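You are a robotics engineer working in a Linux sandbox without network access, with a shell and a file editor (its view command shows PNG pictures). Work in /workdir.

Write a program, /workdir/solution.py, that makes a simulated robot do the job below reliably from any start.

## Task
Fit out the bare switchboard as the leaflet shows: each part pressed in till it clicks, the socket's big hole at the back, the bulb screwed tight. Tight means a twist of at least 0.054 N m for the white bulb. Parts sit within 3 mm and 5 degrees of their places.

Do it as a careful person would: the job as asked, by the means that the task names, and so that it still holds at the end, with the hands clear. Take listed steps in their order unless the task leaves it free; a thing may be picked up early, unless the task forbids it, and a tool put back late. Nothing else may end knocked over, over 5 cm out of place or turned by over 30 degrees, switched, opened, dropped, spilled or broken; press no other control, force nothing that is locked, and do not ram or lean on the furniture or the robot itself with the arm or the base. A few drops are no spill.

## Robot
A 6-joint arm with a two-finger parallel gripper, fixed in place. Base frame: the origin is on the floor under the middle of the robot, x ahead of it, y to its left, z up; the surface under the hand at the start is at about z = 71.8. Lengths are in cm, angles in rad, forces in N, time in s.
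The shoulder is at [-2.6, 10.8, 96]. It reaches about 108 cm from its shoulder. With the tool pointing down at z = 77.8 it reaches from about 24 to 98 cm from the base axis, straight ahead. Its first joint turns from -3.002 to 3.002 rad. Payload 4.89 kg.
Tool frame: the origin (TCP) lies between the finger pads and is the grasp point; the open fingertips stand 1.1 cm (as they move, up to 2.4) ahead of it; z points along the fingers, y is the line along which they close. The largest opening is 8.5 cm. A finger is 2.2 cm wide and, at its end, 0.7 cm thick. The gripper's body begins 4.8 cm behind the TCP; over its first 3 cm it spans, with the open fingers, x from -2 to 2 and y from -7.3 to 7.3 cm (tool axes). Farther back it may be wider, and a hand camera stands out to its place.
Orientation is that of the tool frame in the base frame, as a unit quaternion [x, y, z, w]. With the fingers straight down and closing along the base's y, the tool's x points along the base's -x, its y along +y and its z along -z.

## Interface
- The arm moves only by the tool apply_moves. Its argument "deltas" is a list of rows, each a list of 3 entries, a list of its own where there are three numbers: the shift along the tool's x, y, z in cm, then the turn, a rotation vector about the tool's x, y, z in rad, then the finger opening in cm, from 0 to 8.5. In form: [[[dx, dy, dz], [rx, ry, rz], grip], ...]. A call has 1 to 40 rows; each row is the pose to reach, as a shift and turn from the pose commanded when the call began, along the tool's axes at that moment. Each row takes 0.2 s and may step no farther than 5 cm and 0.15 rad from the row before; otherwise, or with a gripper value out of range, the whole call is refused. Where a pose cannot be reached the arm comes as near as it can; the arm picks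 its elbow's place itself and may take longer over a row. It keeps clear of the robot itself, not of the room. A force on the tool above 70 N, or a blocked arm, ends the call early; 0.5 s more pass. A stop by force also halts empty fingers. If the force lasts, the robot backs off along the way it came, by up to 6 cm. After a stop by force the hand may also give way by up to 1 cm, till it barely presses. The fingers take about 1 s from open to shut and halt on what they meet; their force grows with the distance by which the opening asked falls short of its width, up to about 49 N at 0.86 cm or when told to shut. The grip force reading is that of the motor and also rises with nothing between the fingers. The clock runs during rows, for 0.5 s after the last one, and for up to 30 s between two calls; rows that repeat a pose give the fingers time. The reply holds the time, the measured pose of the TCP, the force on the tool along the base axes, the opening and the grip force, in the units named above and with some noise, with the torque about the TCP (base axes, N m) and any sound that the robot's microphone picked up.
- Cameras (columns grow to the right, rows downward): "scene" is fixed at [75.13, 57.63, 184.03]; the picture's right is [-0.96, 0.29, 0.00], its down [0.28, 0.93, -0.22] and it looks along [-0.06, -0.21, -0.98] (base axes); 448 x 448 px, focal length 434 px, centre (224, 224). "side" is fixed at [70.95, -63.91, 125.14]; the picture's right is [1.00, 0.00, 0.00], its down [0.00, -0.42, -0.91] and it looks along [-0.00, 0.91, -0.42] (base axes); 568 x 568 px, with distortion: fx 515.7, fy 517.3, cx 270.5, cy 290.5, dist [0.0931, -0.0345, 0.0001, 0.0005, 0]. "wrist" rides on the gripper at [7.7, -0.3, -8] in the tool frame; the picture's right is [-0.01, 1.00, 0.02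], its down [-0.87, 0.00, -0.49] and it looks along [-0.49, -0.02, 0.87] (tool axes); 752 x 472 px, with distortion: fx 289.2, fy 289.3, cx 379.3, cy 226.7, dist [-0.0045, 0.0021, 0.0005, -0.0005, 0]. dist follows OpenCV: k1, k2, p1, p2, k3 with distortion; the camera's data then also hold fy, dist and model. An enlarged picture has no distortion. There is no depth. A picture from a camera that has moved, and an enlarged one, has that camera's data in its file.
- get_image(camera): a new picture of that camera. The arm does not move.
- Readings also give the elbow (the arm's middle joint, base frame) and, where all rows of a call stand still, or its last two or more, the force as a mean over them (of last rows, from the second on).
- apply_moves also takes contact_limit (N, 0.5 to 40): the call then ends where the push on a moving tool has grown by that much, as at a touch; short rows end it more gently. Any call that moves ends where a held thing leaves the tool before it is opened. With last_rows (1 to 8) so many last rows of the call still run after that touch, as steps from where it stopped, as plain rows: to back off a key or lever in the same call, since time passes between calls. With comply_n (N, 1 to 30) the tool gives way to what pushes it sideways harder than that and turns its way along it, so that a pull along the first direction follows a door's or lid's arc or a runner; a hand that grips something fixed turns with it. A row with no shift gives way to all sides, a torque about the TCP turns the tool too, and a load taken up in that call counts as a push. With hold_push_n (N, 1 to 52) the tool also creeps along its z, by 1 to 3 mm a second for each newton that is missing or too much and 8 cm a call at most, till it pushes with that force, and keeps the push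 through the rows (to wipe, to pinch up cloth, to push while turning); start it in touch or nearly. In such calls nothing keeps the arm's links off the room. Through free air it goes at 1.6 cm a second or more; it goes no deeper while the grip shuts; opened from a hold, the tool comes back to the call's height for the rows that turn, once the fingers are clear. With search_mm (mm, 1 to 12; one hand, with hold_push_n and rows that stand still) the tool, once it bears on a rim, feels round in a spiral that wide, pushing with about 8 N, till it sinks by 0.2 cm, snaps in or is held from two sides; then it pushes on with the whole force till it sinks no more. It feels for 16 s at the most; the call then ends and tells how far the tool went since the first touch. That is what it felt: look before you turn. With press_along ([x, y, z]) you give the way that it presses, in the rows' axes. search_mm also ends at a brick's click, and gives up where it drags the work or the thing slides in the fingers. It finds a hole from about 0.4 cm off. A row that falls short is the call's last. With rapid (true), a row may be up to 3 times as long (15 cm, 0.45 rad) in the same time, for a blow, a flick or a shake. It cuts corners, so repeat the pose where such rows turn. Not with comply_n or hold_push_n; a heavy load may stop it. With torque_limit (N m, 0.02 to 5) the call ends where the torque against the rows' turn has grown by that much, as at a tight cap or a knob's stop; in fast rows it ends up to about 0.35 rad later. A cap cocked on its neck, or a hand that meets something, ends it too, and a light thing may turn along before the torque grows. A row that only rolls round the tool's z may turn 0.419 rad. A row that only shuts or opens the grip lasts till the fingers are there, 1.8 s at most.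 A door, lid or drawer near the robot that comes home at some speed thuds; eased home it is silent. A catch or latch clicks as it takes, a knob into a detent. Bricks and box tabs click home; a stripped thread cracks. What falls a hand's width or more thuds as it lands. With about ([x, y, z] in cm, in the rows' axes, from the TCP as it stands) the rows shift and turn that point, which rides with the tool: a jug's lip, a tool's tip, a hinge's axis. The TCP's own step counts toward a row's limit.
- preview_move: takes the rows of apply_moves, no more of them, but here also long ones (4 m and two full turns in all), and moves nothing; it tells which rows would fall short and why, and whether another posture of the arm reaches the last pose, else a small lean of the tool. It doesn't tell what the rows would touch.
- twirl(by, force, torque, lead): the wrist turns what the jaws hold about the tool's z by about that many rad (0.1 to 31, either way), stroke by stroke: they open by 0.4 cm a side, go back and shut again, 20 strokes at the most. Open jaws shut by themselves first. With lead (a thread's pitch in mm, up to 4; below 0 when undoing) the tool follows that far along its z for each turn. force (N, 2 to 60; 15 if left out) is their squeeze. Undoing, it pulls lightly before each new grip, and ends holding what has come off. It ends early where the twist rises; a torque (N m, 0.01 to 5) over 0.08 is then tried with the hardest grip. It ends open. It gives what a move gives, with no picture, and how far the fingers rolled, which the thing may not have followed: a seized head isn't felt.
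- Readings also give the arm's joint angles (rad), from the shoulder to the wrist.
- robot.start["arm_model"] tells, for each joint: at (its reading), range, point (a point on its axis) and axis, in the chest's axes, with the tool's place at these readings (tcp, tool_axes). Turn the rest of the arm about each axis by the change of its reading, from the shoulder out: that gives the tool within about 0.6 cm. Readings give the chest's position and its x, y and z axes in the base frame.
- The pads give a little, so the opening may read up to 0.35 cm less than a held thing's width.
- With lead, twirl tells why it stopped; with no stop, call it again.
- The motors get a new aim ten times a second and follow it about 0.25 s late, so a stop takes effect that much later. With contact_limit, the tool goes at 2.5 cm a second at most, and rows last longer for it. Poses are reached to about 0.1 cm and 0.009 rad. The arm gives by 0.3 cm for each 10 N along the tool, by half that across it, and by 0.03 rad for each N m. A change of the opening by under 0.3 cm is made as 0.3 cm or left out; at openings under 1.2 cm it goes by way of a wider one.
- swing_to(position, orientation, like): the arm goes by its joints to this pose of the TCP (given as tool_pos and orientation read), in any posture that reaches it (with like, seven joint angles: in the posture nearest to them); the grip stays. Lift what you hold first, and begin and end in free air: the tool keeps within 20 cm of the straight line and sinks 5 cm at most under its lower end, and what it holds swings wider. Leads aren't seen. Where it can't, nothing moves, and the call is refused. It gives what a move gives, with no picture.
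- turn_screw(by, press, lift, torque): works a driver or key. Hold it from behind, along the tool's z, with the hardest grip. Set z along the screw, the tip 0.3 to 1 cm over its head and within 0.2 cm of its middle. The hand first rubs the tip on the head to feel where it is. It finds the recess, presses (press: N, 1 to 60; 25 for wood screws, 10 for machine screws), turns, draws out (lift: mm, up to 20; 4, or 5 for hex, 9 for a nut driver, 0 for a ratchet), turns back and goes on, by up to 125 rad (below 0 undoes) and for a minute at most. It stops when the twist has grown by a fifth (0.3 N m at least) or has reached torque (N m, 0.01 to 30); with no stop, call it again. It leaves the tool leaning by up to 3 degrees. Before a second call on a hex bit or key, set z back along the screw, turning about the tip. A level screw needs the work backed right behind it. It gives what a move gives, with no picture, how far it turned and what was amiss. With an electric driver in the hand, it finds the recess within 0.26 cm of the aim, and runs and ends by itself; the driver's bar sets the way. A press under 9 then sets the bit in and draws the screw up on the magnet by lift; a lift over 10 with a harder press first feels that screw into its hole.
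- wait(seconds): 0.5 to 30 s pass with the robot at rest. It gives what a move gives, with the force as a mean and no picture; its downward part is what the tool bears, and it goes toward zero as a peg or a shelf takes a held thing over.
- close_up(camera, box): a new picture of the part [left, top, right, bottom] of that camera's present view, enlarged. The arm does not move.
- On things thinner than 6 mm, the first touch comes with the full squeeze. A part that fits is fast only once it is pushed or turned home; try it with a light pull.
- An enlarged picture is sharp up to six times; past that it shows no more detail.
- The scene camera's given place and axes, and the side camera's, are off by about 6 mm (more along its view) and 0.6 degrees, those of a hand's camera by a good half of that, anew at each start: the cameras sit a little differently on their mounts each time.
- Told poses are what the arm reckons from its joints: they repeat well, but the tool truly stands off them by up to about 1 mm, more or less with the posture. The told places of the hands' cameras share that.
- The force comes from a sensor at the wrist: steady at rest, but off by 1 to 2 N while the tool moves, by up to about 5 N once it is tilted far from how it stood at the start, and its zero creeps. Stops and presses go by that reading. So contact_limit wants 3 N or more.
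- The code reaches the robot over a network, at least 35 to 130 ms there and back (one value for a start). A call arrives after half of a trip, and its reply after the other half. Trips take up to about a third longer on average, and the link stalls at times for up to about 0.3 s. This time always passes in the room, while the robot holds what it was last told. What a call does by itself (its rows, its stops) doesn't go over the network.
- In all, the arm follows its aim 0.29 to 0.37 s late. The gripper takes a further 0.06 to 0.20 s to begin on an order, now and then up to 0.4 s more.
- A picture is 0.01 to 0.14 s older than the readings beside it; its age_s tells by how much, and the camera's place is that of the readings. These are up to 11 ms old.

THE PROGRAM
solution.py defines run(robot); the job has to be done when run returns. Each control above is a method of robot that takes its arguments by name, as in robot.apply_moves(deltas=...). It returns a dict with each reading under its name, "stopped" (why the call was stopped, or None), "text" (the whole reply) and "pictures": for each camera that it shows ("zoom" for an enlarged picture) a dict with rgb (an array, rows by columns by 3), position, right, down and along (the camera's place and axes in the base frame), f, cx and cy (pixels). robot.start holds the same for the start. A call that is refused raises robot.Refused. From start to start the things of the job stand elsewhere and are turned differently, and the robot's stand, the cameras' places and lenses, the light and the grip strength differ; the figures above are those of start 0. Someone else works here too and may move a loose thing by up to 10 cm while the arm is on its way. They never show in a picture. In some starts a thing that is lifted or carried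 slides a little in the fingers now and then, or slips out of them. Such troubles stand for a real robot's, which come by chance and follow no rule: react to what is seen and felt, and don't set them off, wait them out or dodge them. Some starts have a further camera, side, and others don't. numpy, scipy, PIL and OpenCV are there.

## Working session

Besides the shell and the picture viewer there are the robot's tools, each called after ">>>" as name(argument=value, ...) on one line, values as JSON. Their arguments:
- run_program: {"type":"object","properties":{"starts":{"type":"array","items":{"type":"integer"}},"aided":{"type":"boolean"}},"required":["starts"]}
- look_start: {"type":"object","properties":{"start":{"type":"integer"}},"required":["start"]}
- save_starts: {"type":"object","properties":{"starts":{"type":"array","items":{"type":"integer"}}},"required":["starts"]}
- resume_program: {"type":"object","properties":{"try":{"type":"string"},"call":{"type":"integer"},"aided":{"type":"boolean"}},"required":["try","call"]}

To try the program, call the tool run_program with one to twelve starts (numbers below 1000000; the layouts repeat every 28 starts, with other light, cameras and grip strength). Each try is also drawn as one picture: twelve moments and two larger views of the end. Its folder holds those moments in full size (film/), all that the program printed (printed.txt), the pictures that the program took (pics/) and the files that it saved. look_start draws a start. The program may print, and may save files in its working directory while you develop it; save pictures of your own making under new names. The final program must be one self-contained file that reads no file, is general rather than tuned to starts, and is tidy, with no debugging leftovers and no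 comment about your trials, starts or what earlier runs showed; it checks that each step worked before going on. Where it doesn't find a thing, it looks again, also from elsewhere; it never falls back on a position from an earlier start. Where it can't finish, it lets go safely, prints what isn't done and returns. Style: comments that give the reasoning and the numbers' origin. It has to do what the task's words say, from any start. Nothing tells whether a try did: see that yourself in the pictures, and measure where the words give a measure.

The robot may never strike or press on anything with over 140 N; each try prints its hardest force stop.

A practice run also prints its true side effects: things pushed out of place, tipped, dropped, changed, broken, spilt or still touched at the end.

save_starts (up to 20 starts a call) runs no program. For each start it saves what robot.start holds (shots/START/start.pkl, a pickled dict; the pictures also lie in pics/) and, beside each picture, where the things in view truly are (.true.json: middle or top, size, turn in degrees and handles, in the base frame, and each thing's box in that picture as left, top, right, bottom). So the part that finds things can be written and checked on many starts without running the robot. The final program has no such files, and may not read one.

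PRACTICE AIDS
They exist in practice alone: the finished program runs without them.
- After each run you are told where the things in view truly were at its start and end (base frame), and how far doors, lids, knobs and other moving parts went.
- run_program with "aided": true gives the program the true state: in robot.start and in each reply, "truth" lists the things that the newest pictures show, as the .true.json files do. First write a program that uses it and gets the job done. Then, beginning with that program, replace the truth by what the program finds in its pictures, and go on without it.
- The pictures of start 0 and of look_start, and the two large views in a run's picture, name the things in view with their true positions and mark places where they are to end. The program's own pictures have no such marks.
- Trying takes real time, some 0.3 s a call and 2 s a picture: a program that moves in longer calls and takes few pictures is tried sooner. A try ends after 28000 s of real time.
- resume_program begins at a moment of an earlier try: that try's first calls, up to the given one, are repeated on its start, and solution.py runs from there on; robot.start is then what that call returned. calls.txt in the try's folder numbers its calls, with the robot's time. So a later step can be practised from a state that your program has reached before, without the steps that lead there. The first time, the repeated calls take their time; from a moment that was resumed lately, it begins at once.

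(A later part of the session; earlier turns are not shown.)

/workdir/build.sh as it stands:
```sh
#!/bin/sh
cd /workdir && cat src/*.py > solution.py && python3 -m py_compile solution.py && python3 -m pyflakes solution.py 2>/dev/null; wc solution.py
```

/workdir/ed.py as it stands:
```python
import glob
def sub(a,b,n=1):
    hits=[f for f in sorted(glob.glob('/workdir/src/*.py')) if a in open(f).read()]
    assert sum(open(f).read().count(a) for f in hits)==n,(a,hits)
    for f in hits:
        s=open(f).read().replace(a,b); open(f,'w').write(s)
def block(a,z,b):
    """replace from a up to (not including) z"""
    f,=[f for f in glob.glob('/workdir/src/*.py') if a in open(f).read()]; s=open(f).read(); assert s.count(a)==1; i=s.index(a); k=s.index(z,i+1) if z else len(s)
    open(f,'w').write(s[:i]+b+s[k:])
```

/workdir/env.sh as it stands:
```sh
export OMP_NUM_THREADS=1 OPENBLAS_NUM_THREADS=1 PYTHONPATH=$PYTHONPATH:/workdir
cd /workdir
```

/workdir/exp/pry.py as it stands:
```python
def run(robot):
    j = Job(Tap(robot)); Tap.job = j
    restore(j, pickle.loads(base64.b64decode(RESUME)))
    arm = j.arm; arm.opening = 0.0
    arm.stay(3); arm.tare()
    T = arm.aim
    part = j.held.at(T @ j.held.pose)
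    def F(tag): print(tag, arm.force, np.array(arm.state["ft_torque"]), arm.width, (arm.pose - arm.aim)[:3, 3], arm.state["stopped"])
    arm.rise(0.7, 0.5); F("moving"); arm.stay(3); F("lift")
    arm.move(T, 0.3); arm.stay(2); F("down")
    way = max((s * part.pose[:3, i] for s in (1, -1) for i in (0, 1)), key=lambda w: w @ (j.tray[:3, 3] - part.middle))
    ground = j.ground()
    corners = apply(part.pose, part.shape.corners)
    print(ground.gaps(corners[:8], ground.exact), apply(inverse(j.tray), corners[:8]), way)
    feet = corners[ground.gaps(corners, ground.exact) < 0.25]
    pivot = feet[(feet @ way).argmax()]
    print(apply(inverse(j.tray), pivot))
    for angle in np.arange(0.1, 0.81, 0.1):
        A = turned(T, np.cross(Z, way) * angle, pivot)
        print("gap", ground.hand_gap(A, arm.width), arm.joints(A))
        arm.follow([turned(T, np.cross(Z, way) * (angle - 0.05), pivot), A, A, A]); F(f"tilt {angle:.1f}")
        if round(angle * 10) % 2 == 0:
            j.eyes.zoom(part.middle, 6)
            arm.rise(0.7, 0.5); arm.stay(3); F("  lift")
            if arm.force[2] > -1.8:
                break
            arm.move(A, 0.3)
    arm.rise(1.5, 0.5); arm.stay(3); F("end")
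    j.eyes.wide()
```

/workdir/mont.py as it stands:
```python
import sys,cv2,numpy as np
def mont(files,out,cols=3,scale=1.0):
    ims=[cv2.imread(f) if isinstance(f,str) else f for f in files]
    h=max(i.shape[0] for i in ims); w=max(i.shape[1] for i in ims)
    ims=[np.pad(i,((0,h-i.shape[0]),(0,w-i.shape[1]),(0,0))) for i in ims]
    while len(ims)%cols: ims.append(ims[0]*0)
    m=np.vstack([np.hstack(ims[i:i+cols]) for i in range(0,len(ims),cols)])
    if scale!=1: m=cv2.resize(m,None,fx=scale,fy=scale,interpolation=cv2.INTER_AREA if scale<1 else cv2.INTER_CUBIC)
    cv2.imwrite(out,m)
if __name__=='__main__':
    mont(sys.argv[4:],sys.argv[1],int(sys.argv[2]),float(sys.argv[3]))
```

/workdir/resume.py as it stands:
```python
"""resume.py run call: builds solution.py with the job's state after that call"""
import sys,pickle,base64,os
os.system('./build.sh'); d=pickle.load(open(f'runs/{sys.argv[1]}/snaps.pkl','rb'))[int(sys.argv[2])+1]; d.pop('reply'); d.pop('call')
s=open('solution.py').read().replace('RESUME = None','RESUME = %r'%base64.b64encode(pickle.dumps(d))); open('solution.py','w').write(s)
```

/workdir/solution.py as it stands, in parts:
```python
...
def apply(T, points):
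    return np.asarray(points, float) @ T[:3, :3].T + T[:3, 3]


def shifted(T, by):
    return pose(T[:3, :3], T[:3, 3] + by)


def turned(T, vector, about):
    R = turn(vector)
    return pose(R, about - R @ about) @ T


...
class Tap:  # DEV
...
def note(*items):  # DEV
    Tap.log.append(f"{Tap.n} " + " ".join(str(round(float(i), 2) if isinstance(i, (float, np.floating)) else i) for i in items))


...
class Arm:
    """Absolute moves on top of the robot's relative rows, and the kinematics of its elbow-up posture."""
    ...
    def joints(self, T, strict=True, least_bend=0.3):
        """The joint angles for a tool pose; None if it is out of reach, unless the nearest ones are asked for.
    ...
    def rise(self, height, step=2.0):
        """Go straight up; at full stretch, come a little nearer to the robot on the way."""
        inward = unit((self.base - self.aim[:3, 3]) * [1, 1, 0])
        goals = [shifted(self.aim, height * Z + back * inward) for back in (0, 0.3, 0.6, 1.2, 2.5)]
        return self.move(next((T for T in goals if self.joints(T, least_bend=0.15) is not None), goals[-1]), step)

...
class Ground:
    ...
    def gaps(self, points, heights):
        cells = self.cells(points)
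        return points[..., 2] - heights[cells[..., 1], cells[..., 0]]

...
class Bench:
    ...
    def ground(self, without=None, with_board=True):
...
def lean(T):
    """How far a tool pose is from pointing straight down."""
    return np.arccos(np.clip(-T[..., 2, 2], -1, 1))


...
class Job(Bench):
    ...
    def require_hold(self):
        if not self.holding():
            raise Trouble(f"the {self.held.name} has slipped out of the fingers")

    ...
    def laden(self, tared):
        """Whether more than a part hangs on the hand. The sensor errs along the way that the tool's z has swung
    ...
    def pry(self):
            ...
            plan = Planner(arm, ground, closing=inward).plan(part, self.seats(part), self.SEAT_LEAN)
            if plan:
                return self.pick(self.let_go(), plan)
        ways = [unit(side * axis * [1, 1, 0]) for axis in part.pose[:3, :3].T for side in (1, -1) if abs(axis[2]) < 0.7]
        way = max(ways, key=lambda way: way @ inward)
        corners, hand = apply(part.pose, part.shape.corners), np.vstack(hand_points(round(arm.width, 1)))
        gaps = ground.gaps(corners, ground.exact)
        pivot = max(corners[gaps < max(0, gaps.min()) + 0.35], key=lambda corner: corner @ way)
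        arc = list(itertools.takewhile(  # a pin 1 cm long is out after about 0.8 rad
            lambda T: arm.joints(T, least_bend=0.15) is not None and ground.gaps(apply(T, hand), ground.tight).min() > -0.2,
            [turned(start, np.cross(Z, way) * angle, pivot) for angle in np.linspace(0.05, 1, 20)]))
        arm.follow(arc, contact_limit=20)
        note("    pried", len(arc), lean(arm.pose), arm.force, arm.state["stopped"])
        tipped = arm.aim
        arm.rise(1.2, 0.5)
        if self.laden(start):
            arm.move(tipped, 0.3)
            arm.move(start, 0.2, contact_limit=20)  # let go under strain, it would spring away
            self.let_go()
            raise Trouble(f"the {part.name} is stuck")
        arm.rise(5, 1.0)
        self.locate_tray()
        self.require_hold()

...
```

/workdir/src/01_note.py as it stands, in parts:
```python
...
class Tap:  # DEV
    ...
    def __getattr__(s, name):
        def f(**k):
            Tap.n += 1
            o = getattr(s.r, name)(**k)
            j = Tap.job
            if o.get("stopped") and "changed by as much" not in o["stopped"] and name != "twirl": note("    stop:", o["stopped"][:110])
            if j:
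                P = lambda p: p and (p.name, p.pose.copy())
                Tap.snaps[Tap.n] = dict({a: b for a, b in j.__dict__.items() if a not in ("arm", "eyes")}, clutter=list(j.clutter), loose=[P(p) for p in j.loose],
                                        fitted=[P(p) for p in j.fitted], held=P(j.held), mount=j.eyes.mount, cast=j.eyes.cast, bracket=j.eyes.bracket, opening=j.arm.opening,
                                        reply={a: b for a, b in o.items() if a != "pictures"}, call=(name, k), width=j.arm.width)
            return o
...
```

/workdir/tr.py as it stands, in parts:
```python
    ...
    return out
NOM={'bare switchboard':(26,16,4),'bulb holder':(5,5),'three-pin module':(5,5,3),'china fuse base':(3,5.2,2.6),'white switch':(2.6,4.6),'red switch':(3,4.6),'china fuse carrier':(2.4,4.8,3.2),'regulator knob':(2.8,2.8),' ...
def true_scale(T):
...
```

```bash
cd /workdir; . ./env.sh; python - <<'EOF'
from ed import *
sub('''if a not in ("arm", "eyes")}''','''if a not in ("arm", "eyes") and not callable(b)}''')
EOF
cut -c1-170 runs/019_start90/log.txt | head -50; sed -n '389,440p' runs/019_start90/calls.txt | tr '\n' ';'; ls runs/019_start90/pics/*.png | xargs -n1 basename | tr '\n' ' '; python mont.py v/a.png 3 0.65 $(ls runs/019_start90/pics/*zoom.png | sed -n '3,11p')
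```

```text
1 == fuse carrier 614.0 0.93
5     seen [('fuse carrier', 0.73, 0)] 2
5     plan True 1.0 [0. 0.] 4.33 5.53
7     last look 0.95 [-0.01  0.01  0.  ]
10     grip 4.33 4.31 58.4 [0.62 0.52 0.59]
12     weight -3.99
18     last look 0.94 [0.03 0.05 0.  ]
21     grip 1.52 1.52 61.8 [0.34 0.04 0.63]
23     weight -4.99
25     pried 20 0.85 [-2.2   0.33 -1.02] stopped in row 19: the force on the tool changed by as much as was asked; the commanded pose now lies on the row's line, as far a
26     weight -0.49
29 tray 0.82 [52.6  66.35 72.09] -0.76
31 tray 0.84 [52.68 66.3  72.13] -0.75
31 !! Trying again: the fuse carrier has slipped out of the fingers.
35     board 0.95 [0.03 0.   0.  ]
35 !! Looking for the fuse carrier.
37     board 0.95 [ 0. -0.  0.]
41     seen [] 2
45     seen [('knob', 0.89, 0)] 2
49     seen [('adaptor', 0.9, 0), ('fuse carrier', 0.72, 15)] 2
53     seen [('adaptor', 0.88, 0), ('fuse carrier', 0.71, 10)] 2
53     plan True 0.35 [10.45  0.  ] 1.52 2.72
55     last look 0.87 [ 0.   -0.02  0.  ]
58     grip 1.52 1.52 61.9 [0.66 0.66 1.23]
60     weight -3.12
62     pried 17 1.03 [ 0.43 -0.16 -0.03] None
63     weight -0.34
66 tray 0.82 [52.5  65.92 72.08] -0.77
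68 tray 0.86 [52.59 65.88 72.13] -0.77
69     held 0.85 0.85 [0.01 0.02 0.01] [-0. -0.  0.]
71     held 0.82 0.82 [-0.01  0.   -0.  ] [ 0.  0. -0.]
72     board 0.93 [0.01 0.01 0.01]
75     touch 0.83 [ 0.05 -0.01] 0.0
76     light push 0.61
77     heard: snap 753.5
77     push 20 0.06 [-1.27 -0.07 14.52] None
86     board 0.84 [0.04 0.   0.  ]
86     seated 0.79 [ 0.01 -0.01  0.16] [-0. -0.  0.]
86 !! Giving up: dev stop.
87 !! Not fitted: knob, adaptor, bulb.
87 end 26.4
389 614.0 s close_up;390 614.0 s get_image;391 617.0 s apply_moves;392 617.0 s close_up;393 618.8 s apply_moves;394 618.8 s close_up;395 625.3 s apply_moves;396 625.4 s close_up;397 626.7 s apply_moves;398 629.0 s apply_moves;399 630.6 s apply_moves;400 633.1 s apply_moves;401 634.4 s apply_moves;402 637.1 s apply_moves;403 639.3 s apply_moves;404 640.6 s apply_moves;405 641.7 s apply_moves;406 645.3 s apply_moves;407 645.3 s close_up;408 647.3 s apply_moves;409 649.5 s apply_moves;410 651.2 s apply_moves;411 652.8 s apply_moves;412 654.1 s apply_moves;413 656.0 s apply_moves;414 660.4 s apply_moves;415 661.7 s apply_moves;416 663.6 s apply_moves;417 667.7 s apply_moves;418 667.8 s close_up;419 671.2 s apply_moves;420 671.2 s close_up;421 672.7 s apply_moves;422 673.6 s apply_moves;423 676.3 s apply_moves;424 676.4 s close_up;425 677.8 s apply_moves;426 677.8 s close_up;427 680.4 s apply_moves;428 680.5 s close_up;429 682.4 s apply_moves;430 682.5 s close_up;431 686.3 s apply_moves;432 686.3 s close_up;433 688.3 s apply_moves;434 688.3 s close_up;435 694.9 s apply_moves;436 695.0 s close_up;437 696.9 s apply_moves;438 697.0 s close_up;439 704.3 s apply_moves;440 704.3 s close_up;435_zoom.png 436_wrist.png 438_zoom.png 440_zoom.png 442_zoom.png 454_zoom.png 466_zoom.png 468_zoom.png 472_zoom.png 474_zoom.png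 476_zoom.png 478_zoom.png 480_zoom.png 482_zoom.png 484_zoom.png 486_zoom.png 489_zoom.png 491_zoom.png 493_zoom.png 504_zoom.png 506_zoom.png 507_zoom.png 510_zoom.png 511_zoom.png 523_zoom.png 525_zoom.png 
```

View /workdir/v/a.png

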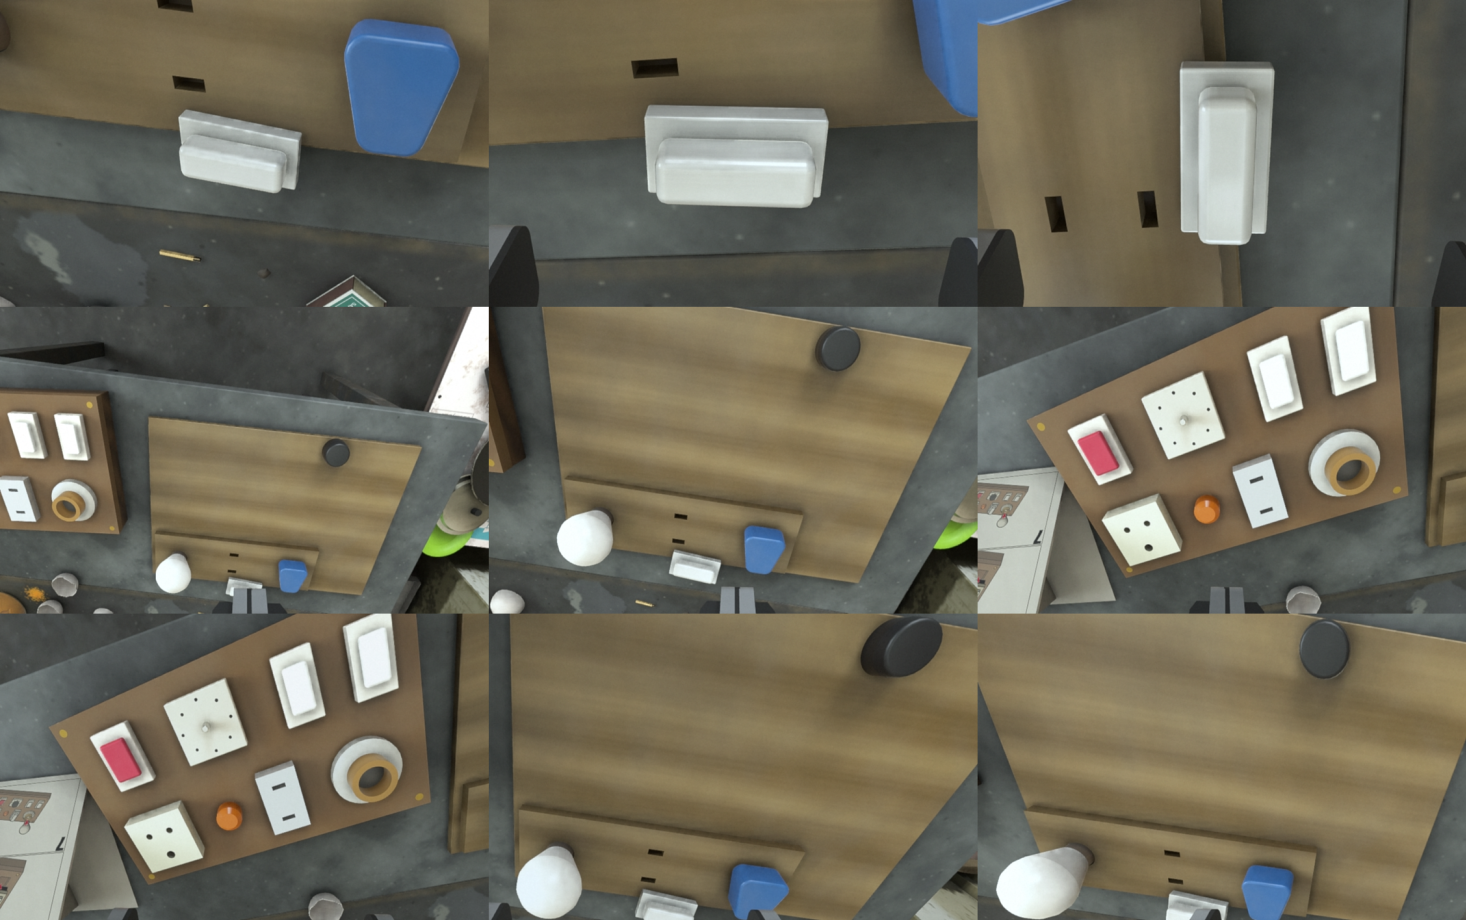

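```bash
cd /workdir; . ./env.sh; P=runs/019_start90/pics; python mont.py v/a.png 2 0.8 $P/491_zoom.png $P/493_zoom.png $P/504_zoom.png $P/506_zoom.png
```

```text
(no output)
```

View /workdir/v/a.png

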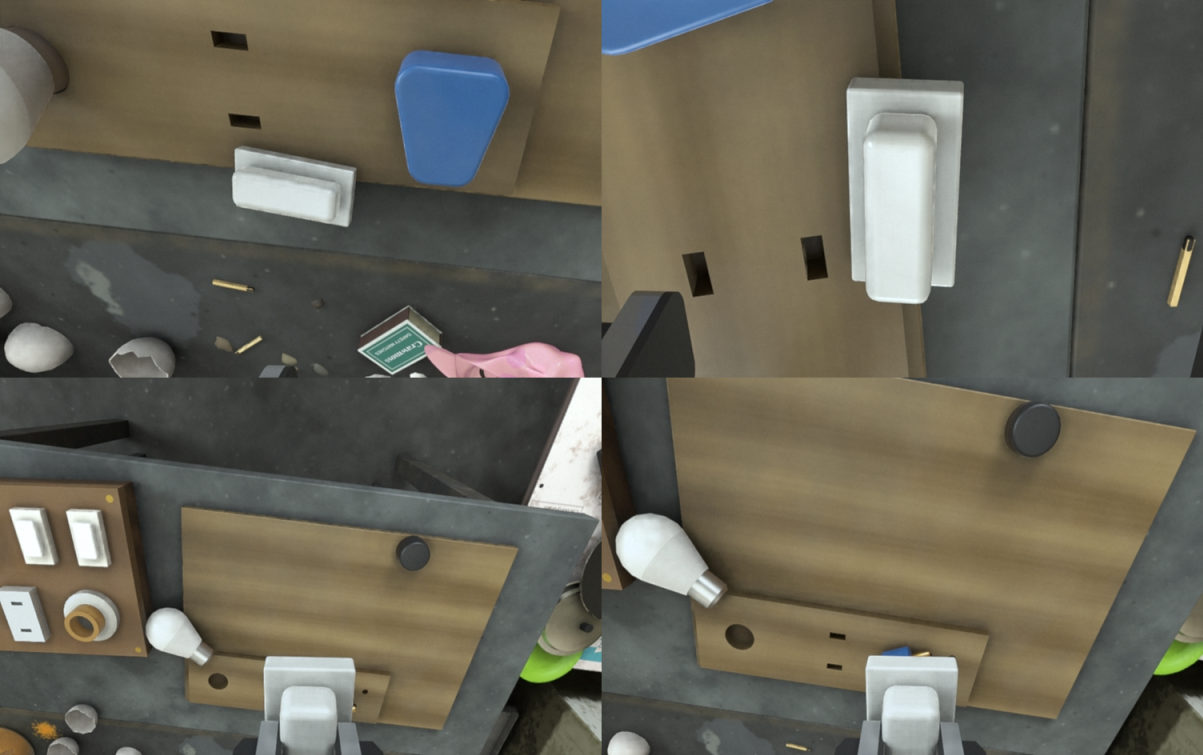

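```bash
cd /workdir; . ./env.sh; cat > exp/pry2.py <<'EOF'


def _probe(j, tag):
    r = j.arm.robot.r.get_image(camera="scene")
    t = r.get("truth") or []
    t = t if isinstance(t, list) else sum([v for v in t.values() if isinstance(v, list)], [])
    d = {x["name"]: x.get("middle") for x in t if isinstance(x, dict) and any(k in x.get("name", "") for k in ("white bulb", "adaptor", "fittings", "carrier", "knob"))}
    note("    probe", tag, j.arm.force, j.arm.state.get("ft_torque"), j.arm.width, d)
_follow = Arm.follow
def follow(a, poses, **k):
    if k.get("contact_limit") == 20:
        for i in range(0, len(poses), 2):
            s = _follow(a, poses[i:i + 2], **k); _probe(Tap.job, f"arc {lean(a.pose):.2f}")
            if s: break
        return s
    s = _follow(a, poses, **k)
    if Tap.job.held: _probe(Tap.job, len(poses))
    return s
Arm.follow = follow
EOF
python resume.py 017_start90 389; cat exp/pry2.py >> solution.py; head -c 400 shots/0/pics/*scene*.true.json
```

```text
  2176  14534 117260 solution.py
{"time_s": 0.0, "things": [{"name": "bare switchboard", "centre": [69.4, 37.1, 73.7], "size": [24.3, 14.9, 3.7], "yaw": -31.0, "tilt": 0, "foot_top_z": [71.8, 75.6], "box": [172, 201, 279, 282]}, {"name": "bulb holder", "centre": [43.6, 61.9, 74.5], "size": [4.7, 4.7, 3.8], "yaw": -55.0, "tilt": 0, "foot_top_z": [72.6, 76.4], "box": [345, 296, 364, 315]}, {"name": "three-pin module", "centre": [47
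```

>>> resume_program(try="017_start90", call=389, aided=true)

```text
start 90: the program ran to its end; ended at 701 s after 87 calls; force stops 0; side effects: none; picture: runs/020_start90/film.png
truly, at the start (base frame, cm): bare switchboard middle [77.5, 44.0, 74.4], turned -45.0 degrees; bulb holder middle [47.0, 58.0, 75.3], turned -146.0 degrees; three-pin module middle [48.9, 80.9, 74.7], turned 36.0 degrees; china fuse base middle [50.8, 67.7, 74.5], turned -134.0 degrees; pilot lamp middle [36.0, 65.6, 74.2], turned -93.0 degrees; white switch middle [35.8, 69.7, 74.7], turned -122.0 degrees; white switch middle [56.1, 50.1, 74.7], turned -122.0 degrees; fan regulator middle [42.9, 75.8, 74.9], turned -29.0 degrees; red switch middle [56.1, 61.8, 74.7], turned 56.0 degrees; china fuse carrier middle [62.0, 72.8, 74.8], turned 40.0 degrees; regulator knob middle [40.8, 63.7, 74.1], turned -113.0 degrees; blue adaptor middle [54.6, 74.6, 75.0], turned -45.0 degrees; white bulb middle [66.4, 62.7, 77.0], turned 12.0 degrees
truly, at the end (base frame, cm): bare switchboard middle [74.7, 38.7, 74.4], turned -40.0 degrees; bulb holder middle [70.0, 47.4, 77.3], turned -171.0 degrees; three-pin module middle [84.1, 35.7, 76.7], turned -40.0 degrees; china fuse base middle [75.4, 43.0, 76.4], turned 140.0 degrees; pilot lamp middle [79.2, 39.8, 76.6], turned 93.0 degrees; white switch middle [67.6, 39.0, 76.6], turned -40.0 degrees; white switch middle [63.6, 42.3, 76.6], turned -40.0 degrees; fan regulator middle [73.2, 34.4, 76.8], turned 50.0 degrees; red switch middle [79.0, 29.5, 76.6], turned 140.0 degrees; china fuse carrier middle [75.4, 43.0, 78.6], turned 141.0 degrees; regulator knob middle [40.7, 62.9, 74.1], turned -112.0 degrees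; blue adaptor middle [54.3, 74.1, 75.0], turned -44.0 degrees; white bulb middle [66.3, 62.4, 77.0], turned 13.0 degrees; eggshell half middle [85.5, 56.0, 73.4], turned -59.0 degrees; blue jar lid middle [100.8, 53.0, 84.1], turned -32.0 degrees; eggshell half middle [92.4, 58.2, 73.4], turned 158.0 degrees
truly, parts that move: matchbox tray slides from 0 (shut) to 34 (open) mm: 0 at the start, 0 to 0 on the way, 0 at the end
Giving up: dev stop.
Not fitted: knob, adaptor, bulb.
```

```bash
cd /workdir; cut -c1-260 $(ls -d runs/* | tail -1)/log.txt | sed 's/china fuse //; s/regulator //; s/fittings board/tray/; s/blue //; s/white //' | head -70
```

```text
1 == fuse carrier 614.0 0.41
5     seen [('fuse carrier', 0.66, 0)] 2
5     plan True 1.01 [0. 0.] 4.33 5.53
7     last look 0.94 [-0.07 -0.03 -0.  ]
10     grip 4.33 4.31 59.7 [ 0.13 -0.19  0.42]
11     probe 4 [ 0.47  0.09 -4.07] [0.29, 0.03, -0.09] 4.31 {'carrier': None, 'knob': None, 'adaptor': None, 'bulb': None, 'tray': None}
12     probe 3 [ 1.01  0.54 -3.84] [0.16, 0.14, -0.09] 4.31 {'carrier': None, 'knob': None, 'adaptor': None, 'bulb': None, 'tray': None}
12     weight -3.84
13     probe 6 [ 0.57 -1.31 -1.37] [0.0, 0.18, -0.01] 4.31 {'carrier': None, 'knob': None, 'adaptor': None, 'bulb': None, 'tray': None}
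14     probe 2 [ 0.09  0.37 -0.31] [-0.09, 0.02, 0.0] 4.99 {'carrier': None, 'knob': None, 'adaptor': None, 'bulb': None, 'tray': None}
18     last look 0.94 [ 0.   -0.01  0.  ]
21     grip 1.52 1.52 61.5 [-0.22 -0.9  -0.1 ]
22     probe 4 [ 0.63  0.   -4.43] [0.25, -0.02, -0.08] 1.52 {'carrier': None, 'knob': None, 'adaptor': None, 'bulb': None, 'tray': None}
23     probe 3 [ 1.3   0.51 -3.8 ] [0.16, 0.07, -0.08] 1.52 {'carrier': None, 'knob': None, 'adaptor': None, 'bulb': None, 'tray': None}
23     weight -3.8
24     probe 6 [ 0.03 -1.7  -2.63] [0.2, 0.05, -0.01] 1.52 {'carrier': None, 'knob': None, 'adaptor': None, 'bulb': None, 'tray': None}
25     probe arc 0.15 [-1.47 -0.8  -4.13] [0.08, 0.05, -0.06] 1.52 {'carrier': None, 'knob': None, 'adaptor': None, 'bulb': None, 'tray': None}
26     probe arc 0.22 [-1.07  1.5  -2.03] [-0.48, 0.14, -0.35] 1.52 {'carrier': None, 'knob': None, 'adaptor': None, 'bulb': None, 'tray': None}
27     probe arc 0.30 [-0.57  2.6  -1.33] [-0.8, 0.1, -0.37] 1.56 {'carrier': None, 'knob': None, 'adaptor': None, 'bulb': None, 'tray': None}
28     probe arc 0.40 [-0.97  2.3  -0.23] [-0.86, 0.15, -0.44] 1.61 {'carrier': None, 'knob': None, 'adaptor': None, 'bulb': None, 'tray': None}
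29     probe arc 0.50 [-1.17  2.   -0.43] [-0.72, 0.29, -0.29] 1.67 {'carrier': None, 'knob': None, 'adaptor': None, 'bulb': None, 'tray': None}
30     probe arc 0.60 [ 0.03  2.2  -0.03] [-0.53, 0.49, -0.32] 1.72 {'carrier': None, 'knob': None, 'adaptor': None, 'bulb': None, 'tray': None}
31     probe arc 0.70 [0.23 0.3  0.67] [-0.42, 0.59, -0.38] 1.76 {'carrier': None, 'knob': None, 'adaptor': None, 'bulb': None, 'tray': None}
32     probe arc 0.80 [-1.87  0.2   2.17] [-0.42, 0.27, -0.31] 1.76 {'carrier': None, 'knob': None, 'adaptor': None, 'bulb': None, 'tray': None}
33     probe arc 0.91 [-1.17  0.1   1.27] [-0.13, 0.0, -0.11] 1.56 {'carrier': None, 'knob': None, 'adaptor': None, 'bulb': None, 'tray': None}
34     probe arc 1.02 [-0.77  0.7   2.87] [-0.06, -0.14, -0.11] 1.52 {'carrier': None, 'knob': None, 'adaptor': None, 'bulb': None, 'tray': None}
34     pried 20 1.02 [-0.77  0.7   2.87] None
35     probe 3 [-0.87  0.3  -0.73] [-0.06, -0.07, -0.18] 1.52 {'carrier': None, 'knob': None, 'adaptor': None, 'bulb': None, 'tray': None}
35     weight -0.42
36     probe 6 [-1.07  0.1  -0.33] [-0.08, -0.07, -0.19] 1.52 {'carrier': None, 'knob': None, 'adaptor': None, 'bulb': None, 'tray': None}
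37     probe 17 [-0.23 -0.48 -0.77] [0.05, 0.03, -0.02] 1.52 {'carrier': None, 'knob': None, 'adaptor': None, 'bulb': None, 'tray': None}
38 tray 0.82 [51.9  65.61 72.08] -0.75
39     probe 10 [0.45 0.96 0.04] [-0.04, -0.03, -0.01] 1.52 {'carrier': None, 'knob': None, 'adaptor': None, 'bulb': None, 'tray': None}
40 tray 0.85 [51.99 65.57 72.14] -0.75
41     held 0.45 0.81 [0.03 0.05 0.45] [-0.   0.   0.2]
42     probe 18 [-0.08 -1.08  0.5 ] [0.05, -0.03, 0.02] 1.52 {'carrier': None, 'knob': None, 'adaptor': None, 'bulb': None}
43     held 0.8 0.8 [-0.    0.01  0.  ] [-0.  0.  0.]
44     board 0.93 [0.04 0.02 0.01]
45     probe 6 [0.29 0.1  0.7 ] [0.09, 0.04, 0.0] 1.52 {'carrier': None, 'knob': None, 'adaptor': None, 'bulb': None}
46     probe 2 [0.29 0.13 0.63] [0.1, 0.02, 0.01] 1.52 {'carrier': None, 'knob': None, 'adaptor': None, 'bulb': None}
47     probe 8 [0.9  1.37 1.07] [-0.06, 0.14, 0.01] 1.52 {'carrier': None, 'knob': None, 'adaptor': None, 'bulb': None}
47     touch 0.73 [0.1 0. ] 5.98
48     heard: snap 689.2
48     probe 5 [-2.1  -0.17 10.33] [-0.07, -0.03, -0.01] 1.52 {'carrier': None, 'knob': None, 'adaptor': None, 'bulb': None}
48     push 20 0.03 [-2.1  -0.17 10.33] None
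49     probe 3 [-1.49  0.41  4.48] [0.0, -0.07, 0.0] 1.52 {'carrier': None, 'knob': None, 'adaptor': None, 'bulb': None}
50     probe 3 [-0.72  0.71  0.63] [0.0, -0.08, -0.01] 1.52 {'carrier': None, 'knob': None, 'adaptor': None, 'bulb': None}
51     probe 2 [-0.37  0.82  0.2 ] [-0.05, 0.02, 0.02] 2.2 {'carrier': None, 'knob': None, 'adaptor': None, 'bulb': None}
57     board 0.85 [ 0.04 -0.03  0.  ]
57     seated 0.79 [-0.01 -0.05  0.19] [ 0.   -0.    0.01]
57 !! Giving up: dev stop.
58 !! Not fitted: knob, adaptor, bulb.
58 end 7.87
```

```bash
cd /workdir; . ./env.sh; python - <<'EOF'
from ed import *
block('''        arc = list(itertools.takewhile(''','''        tipped = arm.aim''','''        # A pin 1 cm long is out after about 0.9 rad. Aiming 4 mm low, the arm bears down with about 8 N meanwhile.
        arc = [shifted(turned(start, np.cross(Z, way) * angle, pivot), -Z * min(0.4, 2 * angle)) for angle in np.linspace(0, 1, 44)]
        clear = itertools.takewhile(lambda T: arm.joints(T, least_bend=0.15) is not None
                                    and ground.gaps(apply(T, hand), ground.tight).min() > -0.5, arc)
        arm.follow(list(clear), contact_limit=25)
        note("    pried", lean(arm.pose), arm.force, arm.width, arm.state["stopped"])
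        self.require_hold()
''')
sub('''        arm.rise(1.2, 0.5)
        if self.laden(start):''','''        arm.rise(1.5, 0.5)
        if self.laden(start):''')
EOF
sed -i 's/x.get("middle")/x.get("centre")/' exp/pry2.py
python resume.py 017_start90 389; cat exp/pry2.py >> solution.py
```

```text
  2178  14556 117424 solution.py
```

>>> resume_program(try="017_start90", call=389, aided=true)

```text
start 90: the program ran to its end; ended at 704 s after 72 calls; force stops 0; side effects: none; picture: runs/021_start90/film.png
truly, at the start (base frame, cm): bare switchboard middle [77.5, 44.0, 74.4], turned -45.0 degrees; bulb holder middle [47.0, 58.0, 75.3], turned -146.0 degrees; three-pin module middle [48.9, 80.9, 74.7], turned 36.0 degrees; china fuse base middle [50.8, 67.7, 74.5], turned -134.0 degrees; pilot lamp middle [36.0, 65.6, 74.2], turned -93.0 degrees; white switch middle [35.8, 69.7, 74.7], turned -122.0 degrees; white switch middle [56.1, 50.1, 74.7], turned -122.0 degrees; fan regulator middle [42.9, 75.8, 74.9], turned -29.0 degrees; red switch middle [56.1, 61.8, 74.7], turned 56.0 degrees; china fuse carrier middle [62.0, 72.8, 74.8], turned 40.0 degrees; regulator knob middle [40.8, 63.7, 74.1], turned -113.0 degrees; blue adaptor middle [54.6, 74.6, 75.0], turned -45.0 degrees; white bulb middle [66.4, 62.7, 77.0], turned 12.0 degrees
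truly, at the end (base frame, cm): bare switchboard middle [74.7, 38.7, 74.4], turned -40.0 degrees; bulb holder middle [70.0, 47.4, 77.3], turned -171.0 degrees; three-pin module middle [84.1, 35.7, 76.7], turned -40.0 degrees; china fuse base middle [75.4, 43.0, 76.4], turned 140.0 degrees; pilot lamp middle [79.2, 39.8, 76.6], turned 93.0 degrees; white switch middle [67.6, 39.0, 76.6], turned -40.0 degrees; white switch middle [63.6, 42.3, 76.6], turned -40.0 degrees; fan regulator middle [73.2, 34.4, 76.8], turned 50.0 degrees; red switch middle [79.0, 29.5, 76.6], turned 140.0 degrees; china fuse carrier middle [75.4, 42.9, 78.6], turned 141.0 degrees; regulator knob middle [41.2, 63.5, 74.1], turned -113.0 degrees; blue adaptor middle [54.9, 75.0, 75.0], turned -44.0 degrees; white bulb middle [67.0, 63.3, 77.0], turned 11.0 degrees; eggshell half middle [85.5, 56.0, 73.4], turned -59.0 degrees; blue jar lid middle [100.8, 53.0, 84.1], turned -32.0 degrees; eggshell half middle [92.4, 58.2, 73.4], turned 158.0 degrees
truly, parts that move: matchbox tray slides from 0 (shut) to 34 (open) mm: 0 at the start, 0 to 0 on the way, 0 at the end
Giving up: dev stop.
Not fitted: knob, adaptor, bulb.
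```

```bash
cd /workdir; cut -c1-300 $(ls -d runs/* | tail -1)/log.txt | sed "s/china fuse //; s/'regulator knob[^]]*]//; s/fittings board/tray/; s/blue //; s/white //" | sed -n '12,30p'
```

```text
21     grip 1.52 1.52 61.5 [ 0.09 -0.05 -0.48]
22     probe 4 [-0.54  0.28 -4.85] [0.19, 0.05, -0.17] 1.52 {'carrier': [62.0, 72.8, 76.5], , 'adaptor': [54.5, 74.5, 76.4], 'bulb': [66.2, 62.5, 78.4], 'tray': [52.3, 66.0, 74.0]}
23     probe 3 [-0.05  0.43 -4.76] [0.19, 0.05, -0.16] 1.52 {'carrier': [62.0, 72.8, 76.5], , 'adaptor': [54.5, 74.4, 76.4], 'bulb': [66.2, 62.5, 78.3], 'tray': [52.3, 66.0, 74.0]}
23     weight -4.76
24     probe 6 [ 0.36  0.28 -4.15] [-0.04, 0.05, 0.02] 1.52 {'carrier': [61.9, 72.7, 74.9], , 'adaptor': [54.5, 74.4, 75.0], 'bulb': [66.3, 62.6, 77.0], 'tray': [52.1, 65.9, 73.2]}
26     probe 44 [-2.64 -0.92  7.45] [0.08, -0.1, -0.2] 1.52 {'carrier': [61.3, 72.2, 75.5], , 'adaptor': [54.9, 75.0, 75.0], 'bulb': [67.0, 63.3, 77.0], 'tray': [52.7, 66.4, 73.2]}
26     pried 1.04 [-2.64 -0.92  7.45] 1.52 None
27     probe 4 [-0.94 -0.52 -0.75] [0.0, -0.09, -0.13] 1.52 {'carrier': [61.3, 72.1, 76.5], , 'adaptor': [54.9, 75.0, 75.0], 'bulb': [67.0, 63.3, 77.0], 'tray': [52.7, 66.4, 73.2]}
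27     weight -0.14
28     probe 6 [-1.04 -0.22 -1.15] [0.01, -0.13, -0.17] 1.52 {'carrier': [61.3, 72.1, 81.5], , 'adaptor': [54.9, 75.0, 75.0], 'bulb': [67.0, 63.3, 77.0], 'tray': [52.7, 66.4, 73.2]}
29     probe 18 [ 0.28 -0.78 -0.76] [0.07, 0.05, -0.01] 1.52 {'carrier': [46.8, 53.5, 105.3], , 'adaptor': [54.9, 75.0, 75.0], 'bulb': [67.0, 63.3, 77.0], 'tray': [52.7, 66.4, 73.2]}
30 tray 0.81 [52.63 66.45 72.11] -0.75
31     probe 10 [-0.15  1.14  0.08] [-0.01, -0.06, 0.0] 1.52 {'carrier': [51.3, 65.1, 94.4], , 'adaptor': [54.9, 75.0, 75.0], 'bulb': [67.0, 63.3, 77.0], 'tray': [52.7, 66.4, 73.2]}
32 tray 0.85 [52.73 66.38 72.14] -0.75
33     held 0.72 0.72 [0.02 0.04 0.  ] [-0.  -0.   0.2]
34     probe 18 [ 0.63 -0.53 -0.03] [-0.03, 0.02, 0.01] 1.52 {'carrier': [75.2, 43.0, 82.3], , 'adaptor': [54.9, 75.0, 75.0], 'bulb': [67.0, 63.3, 77.0]}
35     held 0.72 0.72 [ 0.  0. -0.] [-0.  0.  0.]
36     board 0.94 [ 0.04 -0.    0.  ]
37     probe 6 [0.1  0.35 1.26] [-0.02, 0.07, 0.0] 1.52 {'carrier': [75.3, 43.0, 79.7], , 'adaptor': [54.9, 75.0, 75.0], 'bulb': [67.0, 63.3, 77.0]}
```

```bash
cd /workdir; . ./env.sh; ./build.sh; python -c "import solution"
```

```text
  2178  14556 117424 solution.py
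```

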